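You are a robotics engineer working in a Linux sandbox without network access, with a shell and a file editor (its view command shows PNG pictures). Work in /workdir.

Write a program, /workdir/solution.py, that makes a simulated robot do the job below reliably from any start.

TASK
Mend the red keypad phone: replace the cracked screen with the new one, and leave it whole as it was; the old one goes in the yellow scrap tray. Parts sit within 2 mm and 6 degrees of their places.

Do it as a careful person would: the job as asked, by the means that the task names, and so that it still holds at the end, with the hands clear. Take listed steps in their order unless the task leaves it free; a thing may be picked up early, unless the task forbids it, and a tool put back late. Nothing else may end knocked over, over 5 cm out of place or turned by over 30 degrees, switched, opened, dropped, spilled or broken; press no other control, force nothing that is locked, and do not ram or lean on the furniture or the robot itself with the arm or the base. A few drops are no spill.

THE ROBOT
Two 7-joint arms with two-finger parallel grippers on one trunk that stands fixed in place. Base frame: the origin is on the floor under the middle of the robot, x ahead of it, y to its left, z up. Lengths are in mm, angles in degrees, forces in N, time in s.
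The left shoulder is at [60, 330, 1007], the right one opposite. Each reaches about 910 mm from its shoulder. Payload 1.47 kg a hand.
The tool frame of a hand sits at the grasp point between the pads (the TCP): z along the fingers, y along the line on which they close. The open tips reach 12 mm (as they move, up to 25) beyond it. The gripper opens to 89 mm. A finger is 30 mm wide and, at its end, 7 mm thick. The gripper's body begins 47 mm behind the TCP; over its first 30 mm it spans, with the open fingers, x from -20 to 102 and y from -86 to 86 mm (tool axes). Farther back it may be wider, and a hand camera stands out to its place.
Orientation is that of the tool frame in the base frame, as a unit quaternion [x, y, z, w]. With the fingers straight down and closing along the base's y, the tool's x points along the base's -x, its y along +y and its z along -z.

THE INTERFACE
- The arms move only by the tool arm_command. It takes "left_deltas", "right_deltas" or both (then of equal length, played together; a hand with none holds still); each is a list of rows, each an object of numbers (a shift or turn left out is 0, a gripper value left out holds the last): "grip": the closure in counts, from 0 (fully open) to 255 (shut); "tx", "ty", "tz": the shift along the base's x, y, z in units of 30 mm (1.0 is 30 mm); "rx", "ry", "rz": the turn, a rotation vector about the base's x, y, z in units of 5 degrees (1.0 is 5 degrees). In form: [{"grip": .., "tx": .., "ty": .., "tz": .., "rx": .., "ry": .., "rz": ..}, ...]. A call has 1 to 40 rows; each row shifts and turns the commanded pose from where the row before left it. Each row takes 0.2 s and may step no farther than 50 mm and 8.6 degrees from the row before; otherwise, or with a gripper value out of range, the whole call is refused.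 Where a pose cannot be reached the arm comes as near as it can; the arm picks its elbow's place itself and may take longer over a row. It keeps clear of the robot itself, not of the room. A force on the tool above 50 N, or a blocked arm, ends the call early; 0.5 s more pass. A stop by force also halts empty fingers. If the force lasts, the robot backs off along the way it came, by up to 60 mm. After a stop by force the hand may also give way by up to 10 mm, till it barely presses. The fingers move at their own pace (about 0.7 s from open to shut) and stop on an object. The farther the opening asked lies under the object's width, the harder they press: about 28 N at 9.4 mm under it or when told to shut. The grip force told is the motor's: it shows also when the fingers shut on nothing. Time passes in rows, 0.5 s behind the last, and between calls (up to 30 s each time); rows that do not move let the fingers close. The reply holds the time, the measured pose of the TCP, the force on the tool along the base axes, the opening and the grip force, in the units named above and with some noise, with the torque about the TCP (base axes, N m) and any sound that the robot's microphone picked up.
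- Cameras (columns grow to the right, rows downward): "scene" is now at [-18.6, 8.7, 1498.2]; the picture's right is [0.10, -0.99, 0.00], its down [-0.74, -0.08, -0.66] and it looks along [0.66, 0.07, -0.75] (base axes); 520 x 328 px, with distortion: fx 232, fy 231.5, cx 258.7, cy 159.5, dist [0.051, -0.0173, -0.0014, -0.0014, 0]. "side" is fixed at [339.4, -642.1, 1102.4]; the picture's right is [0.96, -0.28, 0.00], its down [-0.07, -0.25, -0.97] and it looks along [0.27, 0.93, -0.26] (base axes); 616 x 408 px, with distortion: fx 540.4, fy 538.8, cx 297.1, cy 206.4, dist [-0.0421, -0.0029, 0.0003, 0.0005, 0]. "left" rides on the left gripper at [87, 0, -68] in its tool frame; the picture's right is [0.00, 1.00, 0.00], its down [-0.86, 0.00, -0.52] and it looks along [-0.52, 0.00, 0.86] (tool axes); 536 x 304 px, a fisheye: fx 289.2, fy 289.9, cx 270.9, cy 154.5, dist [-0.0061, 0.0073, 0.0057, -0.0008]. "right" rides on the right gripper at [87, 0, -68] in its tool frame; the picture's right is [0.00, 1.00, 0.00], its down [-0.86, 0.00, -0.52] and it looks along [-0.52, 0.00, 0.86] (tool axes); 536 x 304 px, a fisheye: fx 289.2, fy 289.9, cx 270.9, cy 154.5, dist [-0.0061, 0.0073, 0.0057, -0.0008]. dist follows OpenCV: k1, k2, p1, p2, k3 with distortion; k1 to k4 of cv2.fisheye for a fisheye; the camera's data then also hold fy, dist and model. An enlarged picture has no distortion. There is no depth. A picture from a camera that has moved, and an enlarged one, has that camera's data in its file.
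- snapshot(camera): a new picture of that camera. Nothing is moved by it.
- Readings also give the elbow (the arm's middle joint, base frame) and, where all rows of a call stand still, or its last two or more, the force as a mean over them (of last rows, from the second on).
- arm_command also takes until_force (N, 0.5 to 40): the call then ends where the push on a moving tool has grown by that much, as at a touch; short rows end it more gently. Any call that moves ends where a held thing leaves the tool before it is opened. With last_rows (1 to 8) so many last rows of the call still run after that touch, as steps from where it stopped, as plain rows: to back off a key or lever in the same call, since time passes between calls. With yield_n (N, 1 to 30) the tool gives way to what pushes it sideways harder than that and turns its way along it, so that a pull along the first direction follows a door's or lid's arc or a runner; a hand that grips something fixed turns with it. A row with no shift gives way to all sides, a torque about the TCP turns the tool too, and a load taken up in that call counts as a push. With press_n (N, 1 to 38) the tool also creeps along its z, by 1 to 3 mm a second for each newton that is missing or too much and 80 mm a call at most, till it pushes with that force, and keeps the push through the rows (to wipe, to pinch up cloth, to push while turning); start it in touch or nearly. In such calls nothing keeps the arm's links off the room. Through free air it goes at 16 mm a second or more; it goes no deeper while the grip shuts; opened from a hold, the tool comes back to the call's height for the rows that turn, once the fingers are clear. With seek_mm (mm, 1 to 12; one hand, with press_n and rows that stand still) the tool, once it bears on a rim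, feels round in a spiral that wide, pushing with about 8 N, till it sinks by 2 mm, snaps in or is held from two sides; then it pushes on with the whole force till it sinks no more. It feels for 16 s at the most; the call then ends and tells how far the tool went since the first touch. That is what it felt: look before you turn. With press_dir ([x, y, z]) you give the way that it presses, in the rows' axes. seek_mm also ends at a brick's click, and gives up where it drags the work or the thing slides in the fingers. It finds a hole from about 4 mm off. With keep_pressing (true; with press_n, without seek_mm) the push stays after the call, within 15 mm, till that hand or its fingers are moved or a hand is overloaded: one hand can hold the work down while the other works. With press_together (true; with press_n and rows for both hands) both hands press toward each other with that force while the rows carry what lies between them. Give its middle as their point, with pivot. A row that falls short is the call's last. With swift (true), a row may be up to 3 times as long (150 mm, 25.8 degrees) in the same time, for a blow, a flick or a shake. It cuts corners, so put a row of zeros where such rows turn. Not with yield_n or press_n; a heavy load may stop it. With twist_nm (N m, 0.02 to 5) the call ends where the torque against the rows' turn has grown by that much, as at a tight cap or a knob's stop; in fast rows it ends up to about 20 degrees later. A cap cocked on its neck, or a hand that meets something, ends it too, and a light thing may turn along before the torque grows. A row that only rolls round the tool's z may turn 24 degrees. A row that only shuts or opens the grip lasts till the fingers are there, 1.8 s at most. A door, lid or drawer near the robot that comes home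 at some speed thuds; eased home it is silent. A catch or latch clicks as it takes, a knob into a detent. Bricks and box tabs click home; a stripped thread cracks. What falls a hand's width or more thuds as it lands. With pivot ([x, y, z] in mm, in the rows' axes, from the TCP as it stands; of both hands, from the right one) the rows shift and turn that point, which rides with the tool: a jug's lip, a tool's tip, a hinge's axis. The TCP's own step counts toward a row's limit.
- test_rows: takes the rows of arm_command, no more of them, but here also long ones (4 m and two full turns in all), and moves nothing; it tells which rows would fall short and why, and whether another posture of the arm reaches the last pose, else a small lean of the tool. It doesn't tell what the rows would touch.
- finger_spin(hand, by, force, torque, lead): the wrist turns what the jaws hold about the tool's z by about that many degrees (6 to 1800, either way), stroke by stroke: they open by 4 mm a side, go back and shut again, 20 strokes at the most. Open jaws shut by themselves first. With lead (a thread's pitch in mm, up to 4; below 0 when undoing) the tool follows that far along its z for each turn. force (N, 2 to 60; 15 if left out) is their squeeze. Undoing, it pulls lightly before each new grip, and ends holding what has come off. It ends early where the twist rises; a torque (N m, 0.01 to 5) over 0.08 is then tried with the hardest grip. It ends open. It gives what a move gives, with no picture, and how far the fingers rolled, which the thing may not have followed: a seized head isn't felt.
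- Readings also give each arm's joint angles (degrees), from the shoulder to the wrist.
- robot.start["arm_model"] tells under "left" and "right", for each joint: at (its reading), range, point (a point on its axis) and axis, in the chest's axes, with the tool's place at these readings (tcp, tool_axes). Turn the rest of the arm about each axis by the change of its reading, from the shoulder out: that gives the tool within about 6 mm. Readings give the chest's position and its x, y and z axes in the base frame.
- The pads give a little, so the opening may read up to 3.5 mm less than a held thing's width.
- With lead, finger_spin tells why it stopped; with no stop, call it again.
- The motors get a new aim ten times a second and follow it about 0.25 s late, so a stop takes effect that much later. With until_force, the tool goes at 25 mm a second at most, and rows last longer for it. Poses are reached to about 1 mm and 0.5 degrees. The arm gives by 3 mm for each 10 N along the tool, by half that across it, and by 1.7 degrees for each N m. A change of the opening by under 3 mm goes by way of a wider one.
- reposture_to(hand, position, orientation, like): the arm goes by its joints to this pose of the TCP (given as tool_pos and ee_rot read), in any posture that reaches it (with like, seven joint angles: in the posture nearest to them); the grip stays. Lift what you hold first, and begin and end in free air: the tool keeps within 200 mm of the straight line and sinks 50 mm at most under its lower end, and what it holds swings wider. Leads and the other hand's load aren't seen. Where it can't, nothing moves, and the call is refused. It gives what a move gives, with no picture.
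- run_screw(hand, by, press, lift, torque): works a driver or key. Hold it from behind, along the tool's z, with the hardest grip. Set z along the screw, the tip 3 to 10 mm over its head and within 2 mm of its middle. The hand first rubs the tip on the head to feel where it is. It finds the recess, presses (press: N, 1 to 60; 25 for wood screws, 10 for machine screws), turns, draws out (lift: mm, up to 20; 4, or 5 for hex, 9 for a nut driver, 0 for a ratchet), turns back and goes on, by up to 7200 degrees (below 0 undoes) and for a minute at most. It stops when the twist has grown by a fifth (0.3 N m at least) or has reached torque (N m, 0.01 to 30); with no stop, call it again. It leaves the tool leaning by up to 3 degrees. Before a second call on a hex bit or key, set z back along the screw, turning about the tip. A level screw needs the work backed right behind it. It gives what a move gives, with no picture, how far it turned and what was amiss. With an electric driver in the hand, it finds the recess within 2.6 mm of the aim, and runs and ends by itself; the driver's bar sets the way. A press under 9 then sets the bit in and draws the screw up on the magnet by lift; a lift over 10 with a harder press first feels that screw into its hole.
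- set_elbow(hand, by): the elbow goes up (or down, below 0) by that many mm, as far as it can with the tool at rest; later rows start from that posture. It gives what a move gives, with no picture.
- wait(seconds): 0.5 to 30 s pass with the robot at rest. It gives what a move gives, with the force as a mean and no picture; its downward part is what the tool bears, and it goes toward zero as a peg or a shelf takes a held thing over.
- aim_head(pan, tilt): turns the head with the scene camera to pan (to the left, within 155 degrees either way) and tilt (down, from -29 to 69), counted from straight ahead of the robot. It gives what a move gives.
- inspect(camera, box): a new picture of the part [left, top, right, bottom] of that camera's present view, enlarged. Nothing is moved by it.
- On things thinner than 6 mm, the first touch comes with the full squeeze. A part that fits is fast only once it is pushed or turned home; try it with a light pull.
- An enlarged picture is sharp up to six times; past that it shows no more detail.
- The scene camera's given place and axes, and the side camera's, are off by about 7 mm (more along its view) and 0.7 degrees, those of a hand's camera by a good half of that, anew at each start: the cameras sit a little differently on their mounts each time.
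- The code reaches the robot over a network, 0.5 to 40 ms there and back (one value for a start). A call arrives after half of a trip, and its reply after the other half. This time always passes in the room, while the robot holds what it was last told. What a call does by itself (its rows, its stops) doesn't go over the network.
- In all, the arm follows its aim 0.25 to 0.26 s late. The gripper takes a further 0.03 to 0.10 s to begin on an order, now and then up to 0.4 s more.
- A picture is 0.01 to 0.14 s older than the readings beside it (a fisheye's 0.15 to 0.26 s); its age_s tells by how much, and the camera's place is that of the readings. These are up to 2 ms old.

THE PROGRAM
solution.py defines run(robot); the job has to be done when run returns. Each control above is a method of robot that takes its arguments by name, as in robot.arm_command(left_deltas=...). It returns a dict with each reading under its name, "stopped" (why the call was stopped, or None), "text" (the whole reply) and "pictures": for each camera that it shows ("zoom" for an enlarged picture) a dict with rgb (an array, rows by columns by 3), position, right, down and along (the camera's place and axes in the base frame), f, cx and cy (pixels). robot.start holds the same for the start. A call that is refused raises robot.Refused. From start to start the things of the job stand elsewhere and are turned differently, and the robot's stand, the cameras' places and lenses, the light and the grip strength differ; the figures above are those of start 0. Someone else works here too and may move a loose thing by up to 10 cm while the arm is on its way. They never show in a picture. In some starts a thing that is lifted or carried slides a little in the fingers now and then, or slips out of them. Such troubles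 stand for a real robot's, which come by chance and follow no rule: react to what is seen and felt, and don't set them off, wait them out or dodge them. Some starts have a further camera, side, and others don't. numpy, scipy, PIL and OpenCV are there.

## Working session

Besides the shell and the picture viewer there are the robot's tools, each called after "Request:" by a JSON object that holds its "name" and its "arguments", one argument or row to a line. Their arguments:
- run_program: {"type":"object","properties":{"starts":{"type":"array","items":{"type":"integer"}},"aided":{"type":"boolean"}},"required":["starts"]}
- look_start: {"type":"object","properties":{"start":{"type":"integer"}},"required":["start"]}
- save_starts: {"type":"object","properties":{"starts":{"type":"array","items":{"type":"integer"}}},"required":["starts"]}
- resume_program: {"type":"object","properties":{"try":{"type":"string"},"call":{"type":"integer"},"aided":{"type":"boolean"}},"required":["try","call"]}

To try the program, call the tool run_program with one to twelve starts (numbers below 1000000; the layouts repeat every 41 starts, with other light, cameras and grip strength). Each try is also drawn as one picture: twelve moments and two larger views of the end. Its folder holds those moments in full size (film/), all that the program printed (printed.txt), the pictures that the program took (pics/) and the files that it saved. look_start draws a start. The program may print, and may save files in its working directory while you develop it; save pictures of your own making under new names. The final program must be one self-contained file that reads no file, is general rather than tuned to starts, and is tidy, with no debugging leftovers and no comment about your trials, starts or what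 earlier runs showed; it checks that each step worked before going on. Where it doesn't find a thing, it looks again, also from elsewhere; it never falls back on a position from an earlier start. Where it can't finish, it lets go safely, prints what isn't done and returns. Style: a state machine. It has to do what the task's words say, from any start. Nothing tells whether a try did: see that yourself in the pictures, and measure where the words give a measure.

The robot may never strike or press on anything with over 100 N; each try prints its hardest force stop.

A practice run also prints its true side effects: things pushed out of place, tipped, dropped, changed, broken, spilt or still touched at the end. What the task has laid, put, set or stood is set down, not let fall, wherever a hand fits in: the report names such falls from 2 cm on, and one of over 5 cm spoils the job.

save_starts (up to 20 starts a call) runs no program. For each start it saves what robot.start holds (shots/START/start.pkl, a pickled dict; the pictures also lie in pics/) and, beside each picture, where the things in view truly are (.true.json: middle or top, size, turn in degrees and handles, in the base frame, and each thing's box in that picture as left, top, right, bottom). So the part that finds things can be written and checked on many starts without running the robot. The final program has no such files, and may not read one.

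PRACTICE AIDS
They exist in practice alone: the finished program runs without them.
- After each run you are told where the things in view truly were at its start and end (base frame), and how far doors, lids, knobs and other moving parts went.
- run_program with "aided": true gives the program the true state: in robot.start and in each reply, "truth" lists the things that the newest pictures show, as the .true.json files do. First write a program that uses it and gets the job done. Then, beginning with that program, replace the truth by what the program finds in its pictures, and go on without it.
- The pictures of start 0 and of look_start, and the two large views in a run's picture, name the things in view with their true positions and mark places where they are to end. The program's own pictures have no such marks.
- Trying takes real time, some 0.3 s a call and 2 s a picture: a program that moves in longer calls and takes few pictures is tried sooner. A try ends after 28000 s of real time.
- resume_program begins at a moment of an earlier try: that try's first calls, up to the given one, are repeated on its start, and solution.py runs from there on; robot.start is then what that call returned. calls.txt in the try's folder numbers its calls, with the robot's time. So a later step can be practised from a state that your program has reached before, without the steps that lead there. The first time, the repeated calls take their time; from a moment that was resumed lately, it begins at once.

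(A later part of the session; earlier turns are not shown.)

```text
truly, parts that move: kitchen scale tare button slides from 0 (shut) to 2 (open) mm: -0 at the start, -0 to -0 on the way, -0 at the end; top left drawer slides from 0 (shut) to 280 (open) mm: 0 at the start, 0 to 0 on the way, 0 at the end; lower left drawer slides from 0 (shut) to 280 (open) mm: 0 at the start, 0 to 0 on the way, 0 at the end; second left small parts cabinet drawer slides from 0 (shut) to 125 (open) mm: 0 at the start, 0 to 0 on the way, 0 at the end; third left small parts cabinet drawer slides from 0 (shut) to 125 (open) mm: 0 at the start, 0 to 0 on the way, 0 at the end
3, -1.2, 1.0] w 58.9 ['touch']
      ! t=793.5 [700.3 260.9 792.9] F [0.3, -0.4, 0.4] w 58.9 ['touch']
    feel 19.5 F2.5 went 7.2 True
    fit check_hold 1 [141] [700.08 260.98 767.24] r[-0.47 -0.28 -0.29] d [ 0.11 -0.01  0.07 -0.02 -0.09 -0.  ]
    hold [ 0.14 -0.01  0.53  0.13  0.81 -0.25] w 58.9 gf 24.8 seat [-0.05  0.94  8.42 -0.47 -0.28 -0.26]
cover: did not go home
    fit check_hold 1 [142] [700.39 261.35 775.67] r[-0.36 -0.39 -0.46] d [ 0.09  0.01  0.03 -0.01 -0.09  0.01]
    hold [ 0.09  0.01  0.57  0.15  0.72 -0.24] w 58.9 gf 25.3 seat [ 0.26  1.3  16.85 -0.36 -0.39 -0.44]
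    aligned [ 0.18 -0.17  0.15 -0.14 -0.26 -0.02]
      ! t=802.9 [700.8 259.4 792. ] F [-0.5, -0.2, -1.0] w 58.9 ['touch']
      ! t=805.5 [700.4 259.9 785.4] F [0.1, -0.3, 0.7] w 58.9 ['touch']
      ! t=807.0 [699.9 260.1 784.2] F [0.8, -0.8, -1.9] w 58.9 ['heard: snap', 'touch']
      ! t=808.2 [699.9 260.2 784.2] F [0.5, -2.9, -0.2] w 58.9 ['touch']
    feel 18.9 F2.5 went 15.2 True
    fit check_hold 1 [143] [699.69 260.24 758.32] r[ 0.13 -0.1   0.3 ] d [-0.23 -0.02 -0.15 -0.    0.13  0.01]
    hold [ 0.26 -0.01  0.42  0.15  0.85 -0.24] w 58.9 gf 25.0 seat [-0.44  0.2  -0.5   0.13 -0.1   0.33]
      ! t=811.5 [700.  260.1 784.2] F [-2.6, -0.9, 0.9] w 58.9 ['touch']
      ! t=814.0 [699.9 260.1 784.1] F [-2.8, -1.3, 1.1] w 58.9 ['touch']
    feel 12.0 F14.0 went 0.1 True
      ! t=816.1 [699.9 260.1 784.1] F [0.0, -1.0, -0.1] w 58.9 ['touch']
      ! t=818.7 [699.9 260.1 784.1] F [0.6, -1.4, 1.8] w 58.9 ['touch']
      ! t=820.4 [699.9 260.1 784.1] F [-2.8, -1.6, 2.7] w 58.9 ['touch']
    feel 6.0 F7.0 went 0.0 True
== release t=820 elbow_y<=251 [23.8, 48.2, -24.2, 81.2, 21.8, 54.4, -5.1]
== look t=823 elbow_y<=250 [23.9, 47.1, -24.4, 81.1, 21.3, 55.6, -5.0]
    scan locate cover 0.95 [699.85 259.35 753.82] r[0.   0.   0.22]
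    scan locate cover 0.95 [699.9  259.28 753.82] r[0.   0.   0.22]
    fit locate 1 [144] [700.08 259.82 758.59] r[-0.2   0.3   0.46] d [ 0.18  0.54  4.78 -0.2   0.3   0.24]
    fit locate 2 [144, 145] [700.08 259.94 758.72] r[0.09 0.27 0.47] d [-0.01  0.11  0.13  0.3  -0.03  0.01]
== judge t=830 elbow_y<=272 [33.9, 28.6, -27.0, 100.6, 15.7, 44.6, 0.5]
    pose [700.08 259.94 758.72] r[0.09 0.27 0.47] seat [-0.05 -0.11 -0.1   0.09  0.27  0.5 ]
    truth red battery cover [700.0, 260.0, 768.0] -90.0 0
cover: in the phone
== finish t=830 elbow_y<=-1000000000 [33.9, 28.6, -27.0, 100.6, 15.7, 44.6, 0.5]
the phone is mended
END 833.6 146 real 1312 cpu 78

start 4: the program ran to its end; ended at 603 s after 539 calls; force stops 0; side effects: none; picture: runs/024_start4/film.png
truly, at the start (base frame, mm): new screen middle [578.0, -51.0, 749.0], turned -91.0 degrees; red battery cover middle [700.0, 160.0, 768.0], turned -90.0 degrees; yellow scrap tray top [719.0, 31.0, 744.0], turned -54.0 degrees; kitchen scale tare button middle [514.0, -305.0, 797.0], slid to -0.0 (shut 0.0, open 2.0); kitchen scale middle [600.0, -250.0, 787.0], turned -90.0 degrees; top left small parts cabinet drawer middle [804.0, -230.0, 1026.0], slid to 0.0 (shut 0.0, open 125.0); second left small parts cabinet drawer middle [804.0, -230.0, 953.0], slid to 0.0 (shut 0.0, open 125.0); third left small parts cabinet drawer middle [804.0, -230.0, 880.0], slid to 0.0 (shut 0.0, open 125.0); yellow scrap tray middle [719.0, 31.0, 752.0], turned -54.0 degrees; bottom left small parts cabinet drawer middle [804.0, -230.0, 807.0], slid to 0.0 (shut 0.0, open 125.0); top left drawer middle [575.0, -316.0, 649.0], slid to 0.0 (shut 0.0, open 280.0)
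truly, at the end (base frame, mm): new screen middle [723.0, 159.0, 759.0], turned -90.0 degrees; red battery cover middle [700.0, 160.0, 768.0], turned -90.0 degrees; cracked screen middle [720.0, 30.0, 746.0], turned -90.0 degrees; yellow scrap tray top [719.0, 31.0, 744.0], turned -54.0 degrees; phone leaflet middle [920.0, 252.0, 873.0], turned -93.0 degrees; yellow scrap tray middle [719.0, 31.0, 752.0], turned -54.0 degrees; kitchen scale tare button middle [514.0, -305.0, 797.0], slid to -0.0 (shut 0.0, open 2.0); kitchen scale middle [600.0, -250.0, 787.0], turned -90.0 degrees; top left small parts cabinet drawer middle [804.0, -230.0, 1026.0], slid to 0.0 (shut 0.0, open 125.0); second left small parts cabinet drawer middle [804.0, -230.0, 953.0], slid to 0.0 (shut 0.0, open 125.0); third left small parts cabinet drawer middle [804.0, -230.0, 880.0], slid to 0.0 (shut 0.0, open 125.0); top second small parts cabinet drawer middle [901.0, -230.0, 1026.0], slid to 0.0 (shut 0.0, open 125.0); second second small parts cabinet drawer middle [901.0, -230.0, 953.0], slid to 0.0 (shut 0.0, open 125.0)
truly, parts that move: kitchen scale tare button slides from 0 (shut) to 2 (open) mm: -0 at the start, -0 to -0 on the way, -0 at the end; top left small parts cabinet drawer slides from 0 (shut) to 125 (open) mm: 0 at the start, 0 to 0 on the way, 0 at the end; second left small parts cabinet drawer slides from 0 (shut) to 125 (open) mm: 0 at the start, 0 to 0 on the way, 0 at the end; third left small parts cabinet drawer slides from 0 (shut) to 125 (open) mm: 0 at the start, 0 to 0 on the way, 0 at the end; bottom left small parts cabinet drawer slides from 0 (shut) to 125 (open) mm: 0 at the start, 0 to 0 on the way, 0 at the end; top left drawer slides from 0 (shut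) to 280 (open) mm: 0 at the start, 0 to 0 on the way, 0 at the end; top second small parts cabinet drawer slides from 0 (shut) to 125 (open) mm: 0 at the start, 0 to 0 on the way, 0 at the end; second second small parts cabinet drawer slides from 0 (shut) to 125 (open) mm: 0 at the start, 0 to 0 on the way, 0 at the end
1, -0.1, 0.8] w 58.8 ['touch']
    feel 19.3 F2.5 went 6.3 True
    fit check_hold 1 [105] [700.59 161.02 767.87] r[-0.09  0.06  0.14] d [-0.02  0.    0.03 -0.01  0.06 -0.01]
    hold [ 0.88 -0.04  1.07 -0.03  0.54 -0.08] w 58.8 gf 24.7 seat [ 0.47  1.1   9.09 -0.09  0.06  0.18]
cover: did not go home
    fit check_hold 1 [106] [701.01 160.6  774.86] r[ 0.08 -0.17  0.01] d [ 0.05  0.01 -0.01  0.01 -0.08  0.02]
    hold [ 0.87 -0.04  1.06 -0.04  0.45 -0.06] w 58.8 gf 25.2 seat [ 0.89  0.68 16.08  0.08 -0.17  0.05]
    aligned [ 0.21 -0.05 -0.18  0.04  0.12  0.02]
      ! t=573.3 [700.5 159.9 792.2] F [-0.6, 0.1, -0.1] w 58.8 ['touch']
      ! t=574.4 [700.8 159.9 791.5] F [-0.9, -0.4, 0.4] w 58.8 ['touch']
      ! t=575.6 [701.3 160.2 790.3] F [0.3, -0.7, -0.2] w 58.8 ['touch']
      ! t=577.8 [700.6 160.1 783.6] F [-0.3, -0.3, -0.8] w 58.8 ['heard: snap', 'touch']
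      ! t=579.3 [700.6 160.1 783.6] F [-1.0, -0.8, -0.1] w 58.8 ['touch']
    feel 19.2 F2.5 went 15.6 True
    fit check_hold 1 [107] [699.62 160.06 758.33] r[0.02 0.14 0.03] d [-0.09 -0.01 -0.03  0.    0.08 -0.01]
    hold [ 0.92 -0.05  1.03 -0.04  0.53 -0.07] w 58.8 gf 25.1 seat [-0.51  0.15 -0.45  0.02  0.14  0.07]
      ! t=582.9 [700.6 160.1 783.6] F [-0.3, -0.3, 0.0] w 58.8 ['touch']
      ! t=585.2 [700.6 160.1 783.6] F [-0.8, -0.2, 1.9] w 58.8 ['touch']
    feel 12.0 F14.0 went 0.0 True
      ! t=586.5 [700.6 160.1 783.6] F [0.4, 0.0, 0.3] w 58.8 ['touch']
      ! t=588.7 [700.6 160.1 783.6] F [-0.3, -0.7, 0.3] w 58.8 ['touch']
      ! t=590.5 [700.6 160.1 783.6] F [0.0, 0.2, 0.8] w 58.8 ['touch']
    feel 6.0 F7.0 went 0.0 True
== release t=590 elbow_y<=226 [27.6, 51.5, -19.0, 73.6, 17.5, 57.4, 6.0]
== look t=593 elbow_y<=226 [27.6, 50.5, -19.2, 73.2, 17.2, 58.8, 6.2]
    scan locate cover 0.98 [699.69 158.85 753.78] r[0.   0.   0.05]
    scan locate cover 0.98 [699.67 158.83 753.78] r[0.   0.   0.05]
    fit locate 1 [108] [700.24 159.61 758.43] r[-0.43 -0.54  0.09] d [ 0.57  0.78  4.64 -0.43 -0.54  0.04]
    fit locate 2 [108, 109] [700.3  159.78 758.78] r[-0.14 -0.44  0.07] d [ 0.06  0.17  0.35  0.3   0.1  -0.02]
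== judge t=600 elbow_y<=245 [38.3, 32.8, -22.0, 94.3, 11.4, 45.7, 12.7]
    pose [700.3  159.78 758.78] r[-0.14 -0.44  0.07] seat [ 0.17 -0.14 -0.   -0.14 -0.44  0.11]
    truth red battery cover [700.0, 160.0, 768.0] -90.0 0
cover: in the phone
== finish t=600 elbow_y<=-1000000000 [38.3, 32.8, -22.0, 94.3, 11.4, 45.7, 12.7]
the phone is mended
END 603.2 110 real 976 cpu 52

start 6: the program ran to its end; ended at 589 s after 541 calls; force stops 0; side effects: none; picture: runs/024_start6/film.png
truly, at the start (base frame, mm): new screen middle [612.0, 94.0, 742.0], turned -100.0 degrees; red front shell middle [700.0, 210.0, 760.0], turned -90.0 degrees; red battery cover middle [700.0, 210.0, 768.0], turned -90.0 degrees; yellow scrap tray top [720.0, 45.0, 744.0], turned -90.0 degrees; kitchen scale tare button middle [514.0, -255.0, 797.0], slid to -0.0 (shut 0.0, open 2.0); kitchen scale middle [600.0, -200.0, 787.0], turned -90.0 degrees; top left small parts cabinet drawer middle [804.0, -180.0, 1026.0], slid to 0.0 (shut 0.0, open 125.0); second left small parts cabinet drawer middle [804.0, -180.0, 953.0], slid to 0.0 (shut 0.0, open 125.0); third left small parts cabinet drawer middle [804.0, -180.0, 880.0], slid to 0.0 (shut 0.0, open 125.0); top left drawer middle [575.0, -266.0, 649.0], slid to 0.0 (shut 0.0, open 280.0); yellow scrap tray middle [720.0, 45.0, 752.0], turned -90.0 degrees; top second small parts cabinet drawer middle [901.0, -180.0, 1026.0], slid to 0.0 (shut 0.0, open 125.0); second second small parts cabinet drawer middle [901.0, -180.0, 953.0], slid to 0.0 (shut 0.0, open 125.0); gold SIM tray middle [901.0, -198.0, 1010.0], turned -80.0 degrees; third second small parts cabinet drawer middle [901.0, -180.0, 880.0], slid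 to 0.0 (shut 0.0, open 125.0)
truly, at the end (base frame, mm): new screen middle [722.0, 210.0, 759.0], turned -90.0 degrees; red front shell middle [700.0, 210.0, 760.0], turned -90.0 degrees; red battery cover middle [700.0, 210.0, 768.0], turned -90.0 degrees; cracked screen middle [721.0, 42.0, 746.0], turned -90.0 degrees; yellow scrap tray top [720.0, 45.0, 744.0], turned -90.0 degrees; kitchen scale tare button middle [514.0, -255.0, 797.0], slid to -0.0 (shut 0.0, open 2.0); yellow scrap tray middle [720.0, 45.0, 752.0], turned -90.0 degrees; phone leaflet middle [977.0, 199.0, 873.0], turned -105.0 degrees; top left small parts cabinet drawer middle [804.0, -180.0, 1026.0], slid to 0.0 (shut 0.0, open 125.0); kitchen scale middle [600.0, -200.0, 787.0], turned -90.0 degrees; second left small parts cabinet drawer middle [804.0, -180.0, 953.0], slid to 0.0 (shut 0.0, open 125.0); third left small parts cabinet drawer middle [804.0, -180.0, 880.0], slid to 0.0 (shut 0.0, open 125.0); top second small parts cabinet drawer middle [901.0, -180.0, 1026.0], slid to 0.0 (shut 0.0, open 125.0); second second small parts cabinet drawer middle [901.0, -180.0, 953.0], slid to 0.0 (shut 0.0, open 125.0); gold SIM tray middle [901.0, -198.0, 1010.0], turned -80.0 degrees
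truly, parts that move: kitchen scale tare button slides from 0 (shut) to 2 (open) mm: -0 at the start, -0 to -0 on the way, -0 at the end; top left small parts cabinet drawer slides from 0 (shut) to 125 (open) mm: 0 at the start, 0 to 0 on the way, 0 at the end; second left small parts cabinet drawer slides from 0 (shut) to 125 (open) mm: 0 at the start, 0 to 0 on the way, 0 at the end; third left small parts cabinet drawer slides from 0 (shut) to 125 (open) mm: 0 at the start, 0 to 0 on the way, 0 at the end; top left drawer slides from 0 (shut) to 280 (open) mm: 0 at the start, 0 to 0 on the way, 0 at the end; top second small parts cabinet drawer slides from 0 (shut) to 125 (open) mm: 0 at the start, 0 to 0 on the way, 0 at the end; second second small parts cabinet drawer slides from 0 (shut) to 125 (open) mm: 0 at the start, 0 to 0 on the way, 0 at the end; third second small parts cabinet drawer slides from 0 (shut) to 125 (open) mm: 0 at the start, 0 to 0 on the way, 0 at the end
 0.15 -0.38  0.11  0.05  0.01]
    opening 49 -> w 58.8 gf 24.9 [686.  316.1 766. ]
== lift t=548 elbow_y<=276 [19.7, 46.8, -23.9, 87.0, 22.5, 50.5, -12.2]
    fit check_hold 1 [104] [685.43 316.21 781.83] r[-0.05 -0.21 -0.47] d [-1.02  0.03 -0.46 -0.    0.32 -0.03]
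    hold [ 0.87  0.03 -0.46  0.    0.32 -0.03] w 58.8 gf 25.0 seat [-14.89 106.41  23.49  -0.05  -0.21  -0.39]
== insert t=553 elbow_y<=268 [20.3, 42.7, -25.0, 86.5, 20.5, 54.9, -11.1]
    fit check_hold 1 [105] [700.03 209.78 782.37] r[-0.07 -0.17 -0.31] d [-0.11 -0.01 -0.06  0.02  0.08 -0.01]
    hold [ 0.94  0.01 -0.53 -0.01  0.4  -0.04] w 58.8 gf 24.2 seat [-0.13  0.   24.03 -0.07 -0.17 -0.23]
    aligned [ 0.29 -0.04 -0.03 -0.1   0.06  0.3 ]
      ! t=560.9 [701.5 209.7 786.9] F [-0.3, -0.3, 0.3] w 58.8 ['touch']
      ! t=562.4 [701.3 209.7 785.9] F [-0.1, 1.2, 0.4] w 58.8 ['touch']
      ! t=563.5 [701.2 209.8 785.8] F [-0.7, 0.0, 1.1] w 58.8 ['touch']
    feel 19.0 F2.5 went 14.4 True
    fit check_hold 1 [106] [700.25 209.83 758.89] r[ 0.05 -0.11  0.27] d [-0.09  0.01 -0.08  0.02  0.08 -0.01]
    hold [ 1.    0.01 -0.61 -0.03  0.48 -0.05] w 58.8 gf 24.9 seat [ 0.09  0.05  0.55  0.05 -0.11  0.36]
      ! t=567.2 [700.9 209.9 784.7] F [0.6, -0.4, -0.1] w 58.8 ['heard: snap', 'touch']
      ! t=569.5 [700.9 209.9 784.7] F [-0.2, 1.0, 0.3] w 58.8 ['touch']
    feel 12.0 F14.0 went 1.1 True
      ! t=570.6 [700.9 209.9 784.7] F [0.4, 0.2, 0.2] w 58.8 ['touch']
      ! t=573.0 [700.9 209.9 784.7] F [-0.1, -0.4, 1.4] w 58.8 ['touch']
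      ! t=575.1 [700.9 209.9 784.7] F [-0.7, 0.1, 1.3] w 58.8 ['touch']
    feel 6.0 F7.0 went 0.0 True
== release t=575 elbow_y<=238 [25.7, 49.4, -21.5, 77.9, 19.6, 55.8, 0.4]
== look t=577 elbow_y<=238 [25.8, 48.3, -21.7, 77.8, 19.2, 57.0, 0.6]
    scan locate cover 0.97 [699.91 209.69 757.79] r[0.   0.   0.29]
    scan locate cover 0.97 [699.98 209.68 757.79] r[0.   0.   0.29]
    fit locate 1 [107] [700.06 209.51 758.36] r[-0.25  0.17  0.17] d [ 0.08 -0.17  0.57 -0.25  0.17 -0.12]
    fit locate 2 [107, 108] [700.26 209.49 758.27] r[-0.27  0.06  0.21] d [ 0.2  -0.02 -0.1  -0.02 -0.12  0.04]
== judge t=586 elbow_y<=256 [36.4, 30.8, -24.5, 97.4, 13.3, 45.1, 7.2]
    pose [700.26 209.49 758.27] r[-0.27  0.06  0.21] seat [ 0.1  -0.29 -0.08 -0.27  0.06  0.29]
    truth red battery cover [700.0, 210.0, 768.0] -90.0 0
cover: in the phone
== finish t=586 elbow_y<=-1000000000 [36.4, 30.8, -24.5, 97.4, 13.3, 45.1, 7.2]
the phone is mended
END 589.3 109 real 958 cpu 53

start 7: the program ran to its end; ended at 543 s after 482 calls; force stops 0; side effects: none; picture: runs/024_start7/film.png
truly, at the start (base frame, mm): new screen middle [535.0, -19.0, 748.0], turned -91.0 degrees; red front shell middle [700.0, 160.0, 760.0], turned -90.0 degrees; red battery cover middle [700.0, 160.0, 768.0], turned -90.0 degrees; yellow scrap tray top [720.0, -5.0, 744.0], turned -90.0 degrees; kitchen scale tare button middle [514.0, -305.0, 797.0], slid to -0.0 (shut 0.0, open 2.0); kitchen scale middle [600.0, -250.0, 787.0], turned -90.0 degrees; yellow scrap tray middle [720.0, -5.0, 752.0], turned -90.0 degrees
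truly, at the end (base frame, mm): new screen middle [723.0, 159.0, 759.0], turned -90.0 degrees; green keypad board middle [663.0, 208.0, 755.0], turned -91.0 degrees; small white battery middle [579.0, 219.0, 743.0], turned -91.0 degrees; red front shell middle [700.0, 160.0, 760.0], turned -90.0 degrees; black inner frame middle [685.0, 347.0, 748.0], turned -90.0 degrees; red battery cover middle [689.0, 254.0, 749.0], turned -91.0 degrees; cracked screen middle [720.0, -8.0, 746.0], turned -90.0 degrees; yellow scrap tray top [720.0, -5.0, 744.0], turned -90.0 degrees; phone leaflet middle [899.0, 263.0, 873.0], turned -91.0 degrees; kitchen scale tare button middle [514.0, -305.0, 797.0], slid to -0.0 (shut 0.0, open 2.0); yellow scrap tray middle [720.0, -5.0, 752.0], turned -90.0 degrees; kitchen scale middle [600.0, -250.0, 787.0], turned -90.0 degrees; third left small parts cabinet drawer middle [804.0, -230.0, 880.0], slid to 0.0 (shut 0.0, open 125.0)
truly, parts that move: kitchen scale tare button slides from 0 (shut) to 2 (open) mm: -0 at the start, -0 to -0 on the way, -0 at the end; top left drawer slides from 0 (shut) to 280 (open) mm: 0 at the start, 0 to 0 on the way, 0 at the end; lower left drawer slides from 0 (shut) to 280 (open) mm: 0 at the start, 0 to 0 on the way, 0 at the end; third left small parts cabinet drawer slides from 0 (shut) to 125 (open) mm: 0 at the start, 0 to 0 on the way, 0 at the end
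.12]
    scan locate board 0.72 [657.68 206.49 736.32] r[11.58 12.45 -3.85]
    fit locate 1 [92] None 
    scan locate board 0.43 [680.14 362.34 765.95] r[  0.     0.   -89.88]
    scan locate board 0.43 [678.22 359.49 759.08] r[ 13.33  13.35 -89.16]
    fit locate 1 [93] None 
    scan find_tray scrap tray 0.68 [720.47  -6.36 739.95] r[0.   0.   0.12]
    scan search board 0.57 [681.6  332.46 764.95] r[  -0.     -0.   -179.88]
    scan locate board 0.58 [687.5  344.28 764.95] r[   0.      0.   -179.88]
    scan locate board 0.58 [686.76 343.75 771.36] r[ -19.01  -17.77 -173.99]
    fit locate 1 [95] None 
    scan locate board 0.43 [677.92 360.43 753.95] r[  0.     0.   -89.88]
    scan locate board 0.44 [678.36 359.6  759.7 ] r[ 13.33  13.35 -89.16]
    fit locate 1 [96] None 
    scan locate board 0.46 [570.45 207.42 764.95] r[ 0.    0.   90.12]
    scan locate board 0.47 [570.03 207.52 764.82] r[-13.33 -13.36  89.4 ]
    fit locate 1 [97] None 
    scan find_tray scrap tray 0.61 [720.18 -11.98 739.95] r[0.   0.   0.12]
    scan search board 0.62 [661.57 205.78 741.95] r[0.   0.   0.12]
    scan locate board 0.70 [659.95 206.57 741.95] r[0.   0.   0.12]
    scan locate board 0.72 [657.79 206.64 736.29] r[11.58 12.45 -3.85]
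    fit locate 1 [99] None 
    scan locate board 0.57 [683.87 344.68 765.95] r[   0.      0.   -179.88]
    scan locate board 0.58 [687.35 343.66 771.65] r[ -18.78  -18.82 -177.91]
    fit locate 1 [100] None 
    scan locate board 0.45 [748.13 200.4  741.95] r[0.   0.   0.12]
    scan locate board 0.47 [748.32 202.46 742.58] r[16.99  0.61 -3.85]
    fit locate 1 [101] None 
    scan find_tray scrap tray 0.63 [719.42  -9.34 739.95] r[0.   0.   0.12]
    scan search board 0.56 [685.41 337.4  764.95] r[  -0.     -0.   -179.88]
    scan locate board 0.58 [683.86 344.7  765.95] r[   0.      0.   -179.88]
    scan locate board 0.58 [687.39 344.51 771.46] r[ -19.01  -17.77 -173.99]
    fit locate 1 [103] None 
    scan locate board 0.70 [659.99 206.62 741.95] r[0.   0.   0.12]
    scan locate board 0.73 [657.89 206.64 736.28] r[11.58 12.45 -3.85]
    fit locate 1 [104] None 
    scan locate board 0.43 [678.01 360.58 753.95] r[  0.     0.   -89.88]
    scan locate board 0.43 [678.44 359.75 759.71] r[ 13.33  13.35 -89.16]
    fit locate 1 [105] None 
giving up: the board is not to be seen
not done: board to the phone
not done: inner frame to the phone
not done: battery to the phone
not done: cover to the phone
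END 543.1 106 real 883 cpu 77

start 8: the program ran to its end; ended at 655 s after 594 calls; force stops 0; side effects: none; picture: runs/024_start8/film.png
truly, at the start (base frame, mm): new screen middle [520.0, 178.0, 742.0], turned -118.0 degrees; red front shell middle [700.0, 210.0, 760.0], turned -90.0 degrees; red battery cover middle [700.0, 210.0, 768.0], turned -90.0 degrees; yellow scrap tray top [720.0, 45.0, 744.0], turned -90.0 degrees; kitchen scale tare button middle [514.0, -255.0, 797.0], slid to -0.0 (shut 0.0, open 2.0); kitchen scale middle [600.0, -200.0, 787.0], turned -90.0 degrees; yellow scrap tray middle [720.0, 45.0, 752.0], turned -90.0 degrees; top left drawer middle [575.0, -266.0, 649.0], slid to 0.0 (shut 0.0, open 280.0)
truly, at the end (base frame, mm): new screen middle [723.0, 209.0, 759.0], turned -90.0 degrees; red front shell middle [700.0, 210.0, 760.0], turned -90.0 degrees; red battery cover middle [700.0, 210.0, 768.0], turned -90.0 degrees; cracked screen middle [720.0, 41.0, 746.0], turned -90.0 degrees; yellow scrap tray top [720.0, 45.0, 744.0], turned -90.0 degrees; phone leaflet middle [898.0, 174.0, 873.0], turned -87.0 degrees; yellow scrap tray middle [720.0, 45.0, 752.0], turned -90.0 degrees; kitchen scale tare button middle [514.0, -255.0, 797.0], slid to -0.0 (shut 0.0, open 2.0); kitchen scale middle [600.0, -200.0, 787.0], turned -90.0 degrees; second left small parts cabinet drawer middle [804.0, -180.0, 953.0], slid to 0.0 (shut 0.0, open 125.0); third left small parts cabinet drawer middle [804.0, -180.0, 880.0], slid to 0.0 (shut 0.0, open 125.0); second second small parts cabinet drawer middle [901.0, -180.0, 953.0], slid to 0.0 (shut 0.0, open 125.0)
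truly, parts that move: kitchen scale tare button slides from 0 (shut) to 2 (open) mm: -0 at the start, -0 to -0 on the way, -0 at the end; top left drawer slides from 0 (shut) to 280 (open) mm: 0 at the start, 0 to 0 on the way, 0 at the end; lower left drawer slides from 0 (shut) to 280 (open) mm: 0 at the start, 0 to 0 on the way, 0 at the end; second left small parts cabinet drawer slides from 0 (shut) to 125 (open) mm: 0 at the start, 0 to 0 on the way, 0 at the end; third left small parts cabinet drawer slides from 0 (shut) to 125 (open) mm: 0 at the start, 0 to 0 on the way, 0 at the end; second second small parts cabinet drawer slides from 0 (shut) to 125 (open) mm: 0 at the start, 0 to 0 on the way, 0 at the end
23 -0.03]
    fit grasp 1 [113] [684.76 315.41 739.93] r[-0.18 -0.05 -0.12] d [-0.15  0.31  0.19 -0.05 -0.05  0.02]
    opening 49 -> w 58.7 gf 25.1 [685.5 315.5 765.2]
== lift t=611 elbow_y<=308 [8.3, 44.4, -8.9, 87.6, 8.3, 48.5, -3.7]
    fit check_hold 1 [114] [684.   315.66 785.17] r[-0.24  0.02 -0.1 ] d [-0.93  0.21  1.18 -0.11  0.31  0.  ]
    hold [0.79 0.26 1.17 0.11 0.31 0.  ] w 58.7 gf 25.5 seat [-16.12 105.88  26.36  -0.24   0.02  -0.09]
== insert t=616 elbow_y<=303 [8.5, 40.0, -9.3, 87.0, 7.5, 53.4, -3.2]
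    fit check_hold 1 [115] [700.16 211.66 782.17] r[-0.27  0.13 -0.13] d [-0.14  0.01 -0.1  -0.03  0.12 -0.04]
    hold [ 0.88  0.28  1.07  0.14  0.43 -0.04] w 58.7 gf 25.1 seat [ 0.07  1.89 23.36 -0.27  0.13 -0.12]
    aligned [-0.48 -0.01  0.44 -0.02  0.14  0.14]
      ! t=628.5 [700.7 209.9 783.8] F [0.1, -0.2, -2.2] w 58.7 ['heard: snap', 'touch']
      ! t=629.9 [700.7 209.9 783.7] F [1.0, -0.2, 0.6] w 58.7 ['touch']
    feel 18.6 F2.5 went 14.9 True
    fit check_hold 1 [116] [699.76 210.18 758.46] r[-0.06  0.07 -0.11] d [-0.06  0.02 -0.   -0.02  0.09 -0.02]
    hold [ 0.9   0.31  1.06  0.15  0.52 -0.06] w 58.7 gf 25.1 seat [-0.33  0.41 -0.35 -0.06  0.07 -0.09]
      ! t=633.4 [700.7 209.9 783.7] F [1.4, -0.5, 0.2] w 58.7 ['touch']
      ! t=635.7 [700.7 209.9 783.7] F [1.0, 0.6, 0.1] w 58.7 ['touch']
    feel 12.0 F14.0 went 0.0 True
      ! t=638.0 [700.7 209.9 783.7] F [0.2, 1.0, -0.4] w 58.7 ['touch']
      ! t=640.6 [700.7 209.9 783.7] F [1.3, -0.1, 0.1] w 58.7 ['touch']
      ! t=642.9 [700.7 209.9 783.7] F [2.2, 0.8, 0.6] w 58.7 ['touch']
    feel 6.0 F7.0 went 0.0 True
== release t=643 elbow_y<=273 [15.9, 47.5, -7.4, 78.5, 6.4, 54.0, 7.1]
== look t=645 elbow_y<=268 [16.0, 46.6, -7.4, 78.0, 6.2, 55.4, 7.3]
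    scan locate cover 0.96 [699.77 208.73 753.81] r[ 0.    0.   -0.17]
    scan locate cover 0.96 [699.29 202.26 749.43] r[-17.     0.03  -0.17]
    fit locate 1 [117] [700.55 208.89 757.84] r[-2.08 -1.06 -0.  ] d [ 1.25  3.89  9.99 14.92 -1.08  0.01]
    fit locate 2 [117, 118] [700.14 209.59 758.94] r[-0.57 -0.16 -0.17] d [-0.39  0.66  1.13  1.51  0.9  -0.16]
== judge t=652 elbow_y<=287 [22.5, 29.6, -8.4, 97.1, 2.5, 44.1, 14.0]
    pose [700.14 209.59 758.94] r[-0.57 -0.16 -0.17] seat [ 0.05 -0.18  0.14 -0.57 -0.16 -0.15]
    truth red battery cover [700.0, 210.0, 768.0] -90.0 0
cover: in the phone
== finish t=652 elbow_y<=-1000000000 [22.5, 29.6, -8.4, 97.1, 2.5, 44.1, 14.0]
the phone is mended
END 655.1 119 real 1081 cpu 60

start 9: the program ran to its end; ended at 578 s after 524 calls; force stops 0; side effects: none; picture: runs/024_start9/film.png
truly, at the start (base frame, mm): new screen middle [433.0, 145.0, 742.0], turned -87.0 degrees; red front shell middle [600.0, 160.0, 760.0], turned -90.0 degrees; red battery cover middle [600.0, 160.0, 768.0], turned -90.0 degrees; yellow scrap tray top [620.0, -5.0, 744.0], turned -90.0 degrees; kitchen scale middle [500.0, -250.0, 787.0], turned -90.0 degrees; kitchen scale tare button middle [414.0, -305.0, 797.0], slid to -0.0 (shut 0.0, open 2.0); yellow scrap tray middle [620.0, -5.0, 752.0], turned -90.0 degrees; top left drawer middle [475.0, -316.0, 649.0], slid to 0.0 (shut 0.0, open 280.0); phone leaflet middle [862.0, 206.0, 873.0], turned -89.0 degrees
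truly, at the end (base frame, mm): new screen middle [623.0, 159.0, 759.0], turned -90.0 degrees; red front shell middle [600.0, 160.0, 760.0], turned -90.0 degrees; red battery cover middle [600.0, 160.0, 768.0], turned -90.0 degrees; cracked screen middle [620.0, -8.0, 746.0], turned -90.0 degrees; yellow scrap tray top [620.0, -5.0, 744.0], turned -90.0 degrees; kitchen scale tare button middle [414.0, -305.0, 797.0], slid to -0.0 (shut 0.0, open 2.0); phone leaflet middle [862.0, 206.0, 873.0], turned -89.0 degrees; kitchen scale middle [500.0, -250.0, 787.0], turned -90.0 degrees; yellow scrap tray middle [620.0, -5.0, 752.0], turned -90.0 degrees; top left small parts cabinet drawer middle [704.0, -230.0, 1026.0], slid to 0.0 (shut 0.0, open 125.0); second left small parts cabinet drawer middle [704.0, -230.0, 953.0], slid to 0.0 (shut 0.0, open 125.0); third left small parts cabinet drawer middle [704.0, -230.0, 880.0], slid to 0.0 (shut 0.0, open 125.0); top second small parts cabinet drawer middle [801.0, -230.0, 1026.0], slid to 0.0 (shut 0.0, open 125.0); second second small parts cabinet drawer middle [801.0, -230.0, 953.0], slid to 0.0 (shut 0.0, open 125.0); bottom left small parts cabinet drawer middle [704.0, -230.0, 807.0], slid to 0.0 (shut 0.0, open 125.0)
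truly, parts that move: kitchen scale tare button slides from 0 (shut) to 2 (open) mm: -0 at the start, -0 to -0 on the way, -0 at the end; top left drawer slides from 0 (shut) to 280 (open) mm: 0 at the start, 0 to 0 on the way, 0 at the end; lower left drawer slides from 0 (shut) to 280 (open) mm: 0 at the start, 0 to 0 on the way, 0 at the end; top left small parts cabinet drawer slides from 0 (shut) to 125 (open) mm: 0 at the start, 0 to 0 on the way, 0 at the end; second left small parts cabinet drawer slides from 0 (shut) to 125 (open) mm: 0 at the start, 0 to 0 on the way, 0 at the end; third left small parts cabinet drawer slides from 0 (shut) to 125 (open) mm: 0 at the start, 0 to 0 on the way, 0 at the end; top second small parts cabinet drawer slides from 0 (shut) to 125 (open) mm: 0 at the start, 0 to 0 on the way, 0 at the end; second second small parts cabinet drawer slides from 0 (shut) to 125 (open) mm: 0 at the start, 0 to 0 on the way, 0 at the end
rasp 1 [100] [585.71 267.04 740.67] r[-0.19 -0.38  0.01] d [ 0.15 -0.15 -0.02 -0.07  0.14  0.05]
    opening 49 -> w 59.0 gf 20.5 [585.2 267.6 766.5]
== lift t=538 elbow_y<=278 [29.8, 30.5, -23.9, 114.9, 19.4, 37.7, -6.3]
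    fit check_hold 1 [101] [585.67 267.09 785.48] r[-0.03 -0.44  0.06] d [ 0.27 -0.28  0.48  0.03  0.22 -0.16]
    hold [-0.37 -0.3   0.48 -0.03  0.22 -0.16] w 59.0 gf 19.8 seat [-14.28 107.46  26.13  -0.03  -0.44   0.05]
== insert t=544 elbow_y<=265 [31.3, 25.1, -26.1, 114.4, 15.6, 43.2, -3.8]
    fit check_hold 1 [102] [599.77 159.59 782.59] r[-0.07 -0.28  0.03] d [-0.11 -0.    0.01 -0.05  0.16 -0.02]
    hold [-0.34 -0.28  0.49  0.02  0.38 -0.18] w 59.0 gf 20.6 seat [-0.22 -0.04 23.24 -0.07 -0.28  0.02]
    aligned [-0.34  0.01 -0.14 -0.13 -0.16 -0.04]
      ! t=553.6 [599.8 159.7 785.1] F [0.1, -0.3, 0.8] w 59.0 ['heard: snap', 'touch']
      ! t=554.7 [599.9 159.7 785.1] F [-0.9, -1.0, -0.2] w 59.0 ['touch']
    feel 19.1 F2.5 went 15.2 True
    fit check_hold 1 [103] [600.19 159.34 759.27] r[-0.16 -0.01  0.04] d [-0.07 -0.02 -0.03 -0.02  0.04 -0.02]
    hold [-0.28 -0.29  0.47  0.03  0.42 -0.19] w 59.0 gf 20.4 seat [ 0.21 -0.29 -0.09 -0.16 -0.01  0.03]
      ! t=558.2 [599.9 159.7 785.1] F [-1.3, -0.3, 0.9] w 59.0 ['touch']
      ! t=560.4 [599.9 159.7 785. ] F [-0.7, 0.3, 0.5] w 59.0 ['touch']
    feel 12.0 F14.0 went 0.1 True
      ! t=561.9 [599.9 159.7 785. ] F [-1.3, 0.6, -0.4] w 59.0 ['touch']
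      ! t=563.9 [599.9 159.8 785. ] F [-1.1, 0.5, 0.2] w 59.0 ['touch']
      ! t=565.9 [599.9 159.8 785. ] F [0.0, 0.6, -0.1] w 59.0 ['touch']
    feel 6.0 F7.0 went 0.0 True
== release t=566 elbow_y<=225 [37.1, 33.7, -22.0, 105.0, 17.9, 44.2, 5.9]
== look t=568 elbow_y<=226 [37.7, 32.6, -22.7, 104.6, 16.7, 46.0, 6.8]
    scan locate cover 1.00 [599.88 159.6  759.17] r[0.   0.   0.15]
    scan locate cover 1.00 [599.82 159.59 759.17] r[0.   0.   0.15]
    fit locate 1 [104] [599.99 159.5  759.43] r[-0.34 -0.37  0.02] d [ 0.17 -0.09  0.26 -0.34 -0.36 -0.13]
    fit locate 2 [104, 105] [599.95 159.64 759.47] r[ 0.17 -0.34  0.05] d [-0.03  0.14  0.05  0.51  0.02  0.03]
== judge t=575 elbow_y<=274 [44.4, 12.2, -29.2, 123.6, 4.2, 36.3, 13.3]
    pose [599.95 159.64 759.47] r[ 0.17 -0.34  0.05] seat [-0.03 -0.    0.12  0.17 -0.34  0.03]
    truth red battery cover [600.0, 160.0, 768.0] -90.0 0
cover: in the phone
== finish t=575 elbow_y<=-1000000000 [44.4, 12.2, -29.2, 123.6, 4.2, 36.3, 13.3]
the phone is mended
END 578.2 106 real 918 cpu 53

start 10: the program ran to its end; ended at 637 s after 599 calls; force stops 0; side effects: none; picture: runs/024_start10/film.png
truly, at the start (base frame, mm): new screen middle [531.0, 169.0, 742.0], turned -104.0 degrees; red front shell middle [650.0, 210.0, 760.0], turned -90.0 degrees; red battery cover middle [650.0, 210.0, 768.0], turned -90.0 degrees; yellow scrap tray top [612.0, 31.0, 744.0], turned 91.0 degrees; kitchen scale tare button middle [464.0, -255.0, 797.0], slid to -0.0 (shut 0.0, open 2.0); kitchen scale middle [550.0, -200.0, 787.0], turned -90.0 degrees; yellow scrap tray middle [612.0, 31.0, 752.0], turned 91.0 degrees
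truly, at the end (base frame, mm): new screen middle [673.0, 209.0, 759.0], turned -90.0 degrees; red front shell middle [650.0, 210.0, 760.0], turned -90.0 degrees; red battery cover middle [650.0, 210.0, 768.0], turned -90.0 degrees; cracked screen middle [612.0, 27.0, 746.0], turned -90.0 degrees; yellow scrap tray top [612.0, 31.0, 744.0], turned 91.0 degrees; phone leaflet middle [850.0, 218.0, 873.0], turned -94.0 degrees; kitchen scale tare button middle [464.0, -255.0, 797.0], slid to -0.0 (shut 0.0, open 2.0); yellow scrap tray middle [612.0, 31.0, 752.0], turned 91.0 degrees; kitchen scale middle [550.0, -200.0, 787.0], turned -90.0 degrees; second left small parts cabinet drawer middle [755.0, -180.0, 953.0], slid to 0.0 (shut 0.0, open 125.0); third left small parts cabinet drawer middle [755.0, -180.0, 880.0], slid to 0.0 (shut 0.0, open 125.0); second second small parts cabinet drawer middle [852.0, -180.0, 953.0], slid to 0.0 (shut 0.0, open 125.0)
truly, parts that move: kitchen scale tare button slides from 0 (shut) to 2 (open) mm: -0 at the start, -0 to -0 on the way, -0 at the end; top left drawer slides from 0 (shut) to 280 (open) mm: 0 at the start, 0 to 0 on the way, 0 at the end; lower left drawer slides from 0 (shut) to 280 (open) mm: 0 at the start, 0 to 0 on the way, 0 at the end; second left small parts cabinet drawer slides from 0 (shut) to 125 (open) mm: 0 at the start, 0 to 0 on the way, 0 at the end; third left small parts cabinet drawer slides from 0 (shut) to 125 (open) mm: 0 at the start, 0 to 0 on the way, 0 at the end; second second small parts cabinet drawer slides from 0 (shut) to 125 (open) mm: 0 at the start, 0 to 0 on the way, 0 at the end
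rasp 1 [114] [635.72 315.68 740.64] r[ 0.05 -0.43 -0.13] d [-0.21 -0.29  0.06  0.09  0.07  0.01]
    opening 49 -> w 58.8 gf 21.3 [634.8 315.7 766.5]
== lift t=600 elbow_y<=271 [22.9, 37.9, -24.2, 102.7, 21.4, 43.3, -12.3]
    fit check_hold 1 [115] [636.36 315.35 782.85] r[-0.12 -0.24  0.05] d [ 0.56 -0.08  0.44  0.05  0.43 -0.06]
    hold [-0.76 -0.1   0.44 -0.05  0.43 -0.06] w 58.8 gf 21.7 seat [-13.97 105.46  23.5   -0.12  -0.24   0.13]
== insert t=606 elbow_y<=270 [23.9, 33.5, -25.8, 102.0, 18.7, 48.1, -10.6]
    fit check_hold 1 [116] [650.49 210.56 782.81] r[-0.1  -0.06  0.03] d [-0.18  0.01 -0.04  0.02  0.17 -0.02]
    hold [-0.66 -0.09  0.41 -0.07  0.6  -0.08] w 58.8 gf 21.6 seat [ 0.3   0.69 23.46 -0.1  -0.06  0.11]
    aligned [ 0.17  0.26  0.65  0.07 -0.02 -0.12]
      ! t=613.5 [649.2 210.1 785.3] F [-0.5, 1.1, -1.5] w 58.8 ['heard: snap', 'touch']
      ! t=614.7 [649.2 210.1 785.3] F [0.3, 1.0, 0.0] w 58.8 ['touch']
    feel 18.4 F2.5 went 14.3 True
    fit check_hold 1 [117] [649.86 209.95 759.35] r[-0.09 -0.09  0.02] d [-0.03 -0.01 -0.05  0.01 -0.02 -0.01]
    hold [-0.62 -0.11  0.35 -0.08  0.58 -0.09] w 58.8 gf 21.4 seat [-0.32  0.09  0.   -0.09 -0.09  0.1 ]
      ! t=618.2 [649.2 210.1 785.3] F [0.7, 0.8, 0.3] w 58.8 ['touch']
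      ! t=620.5 [649.2 210.1 785.3] F [-0.6, 1.0, 0.7] w 58.8 ['touch']
    feel 12.0 F14.0 went 0.0 True
      ! t=621.4 [649.2 210.1 785.3] F [-0.6, 0.0, 0.2] w 58.8 ['touch']
      ! t=622.7 [649.2 210.1 785.3] F [-0.6, 0.0, -0.4] w 58.8 ['touch']
      ! t=625.0 [649.2 210.1 785.3] F [0.2, 0.5, 0.6] w 58.8 ['touch']
    feel 6.0 F7.0 went 0.0 True
== release t=625 elbow_y<=234 [30.9, 40.0, -23.3, 95.1, 19.6, 48.4, -0.5]
== look t=627 elbow_y<=234 [31.1, 38.7, -23.7, 95.0, 19.0, 49.7, -0.1]
    scan locate cover 0.98 [649.95 208.99 754.35] r[0.   0.   0.03]
    scan locate cover 0.98 [649.97 208.93 754.35] r[0.   0.   0.03]
    fit locate 1 [118] [650.24 209.87 759.26] r[ 0.02 -0.17  0.04] d [ 0.27  0.94  4.91  0.02 -0.17  0.02]
    fit locate 2 [118, 119] [650.1  209.92 759.7 ] r[-0.07  0.08  0.02] d [-0.14  0.05  0.44 -0.09  0.25 -0.03]
== judge t=634 elbow_y<=269 [41.8, 21.0, -26.7, 111.7, 10.1, 40.1, 10.2]
    pose [650.1  209.92 759.7 ] r[-0.07  0.08  0.02] seat [-0.08  0.05  0.35 -0.07  0.08  0.1 ]
    truth red battery cover [650.0, 210.0, 768.0] -90.0 0
cover: in the phone
== finish t=634 elbow_y<=-1000000000 [41.8, 21.0, -26.7, 111.7, 10.1, 40.1, 10.2]
the phone is mended
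END 637.5 120 real 1112 cpu 58

start 13: the program ran to its end; ended at 594 s after 542 calls; force stops 0; side effects: none; picture: runs/024_start13/film.png
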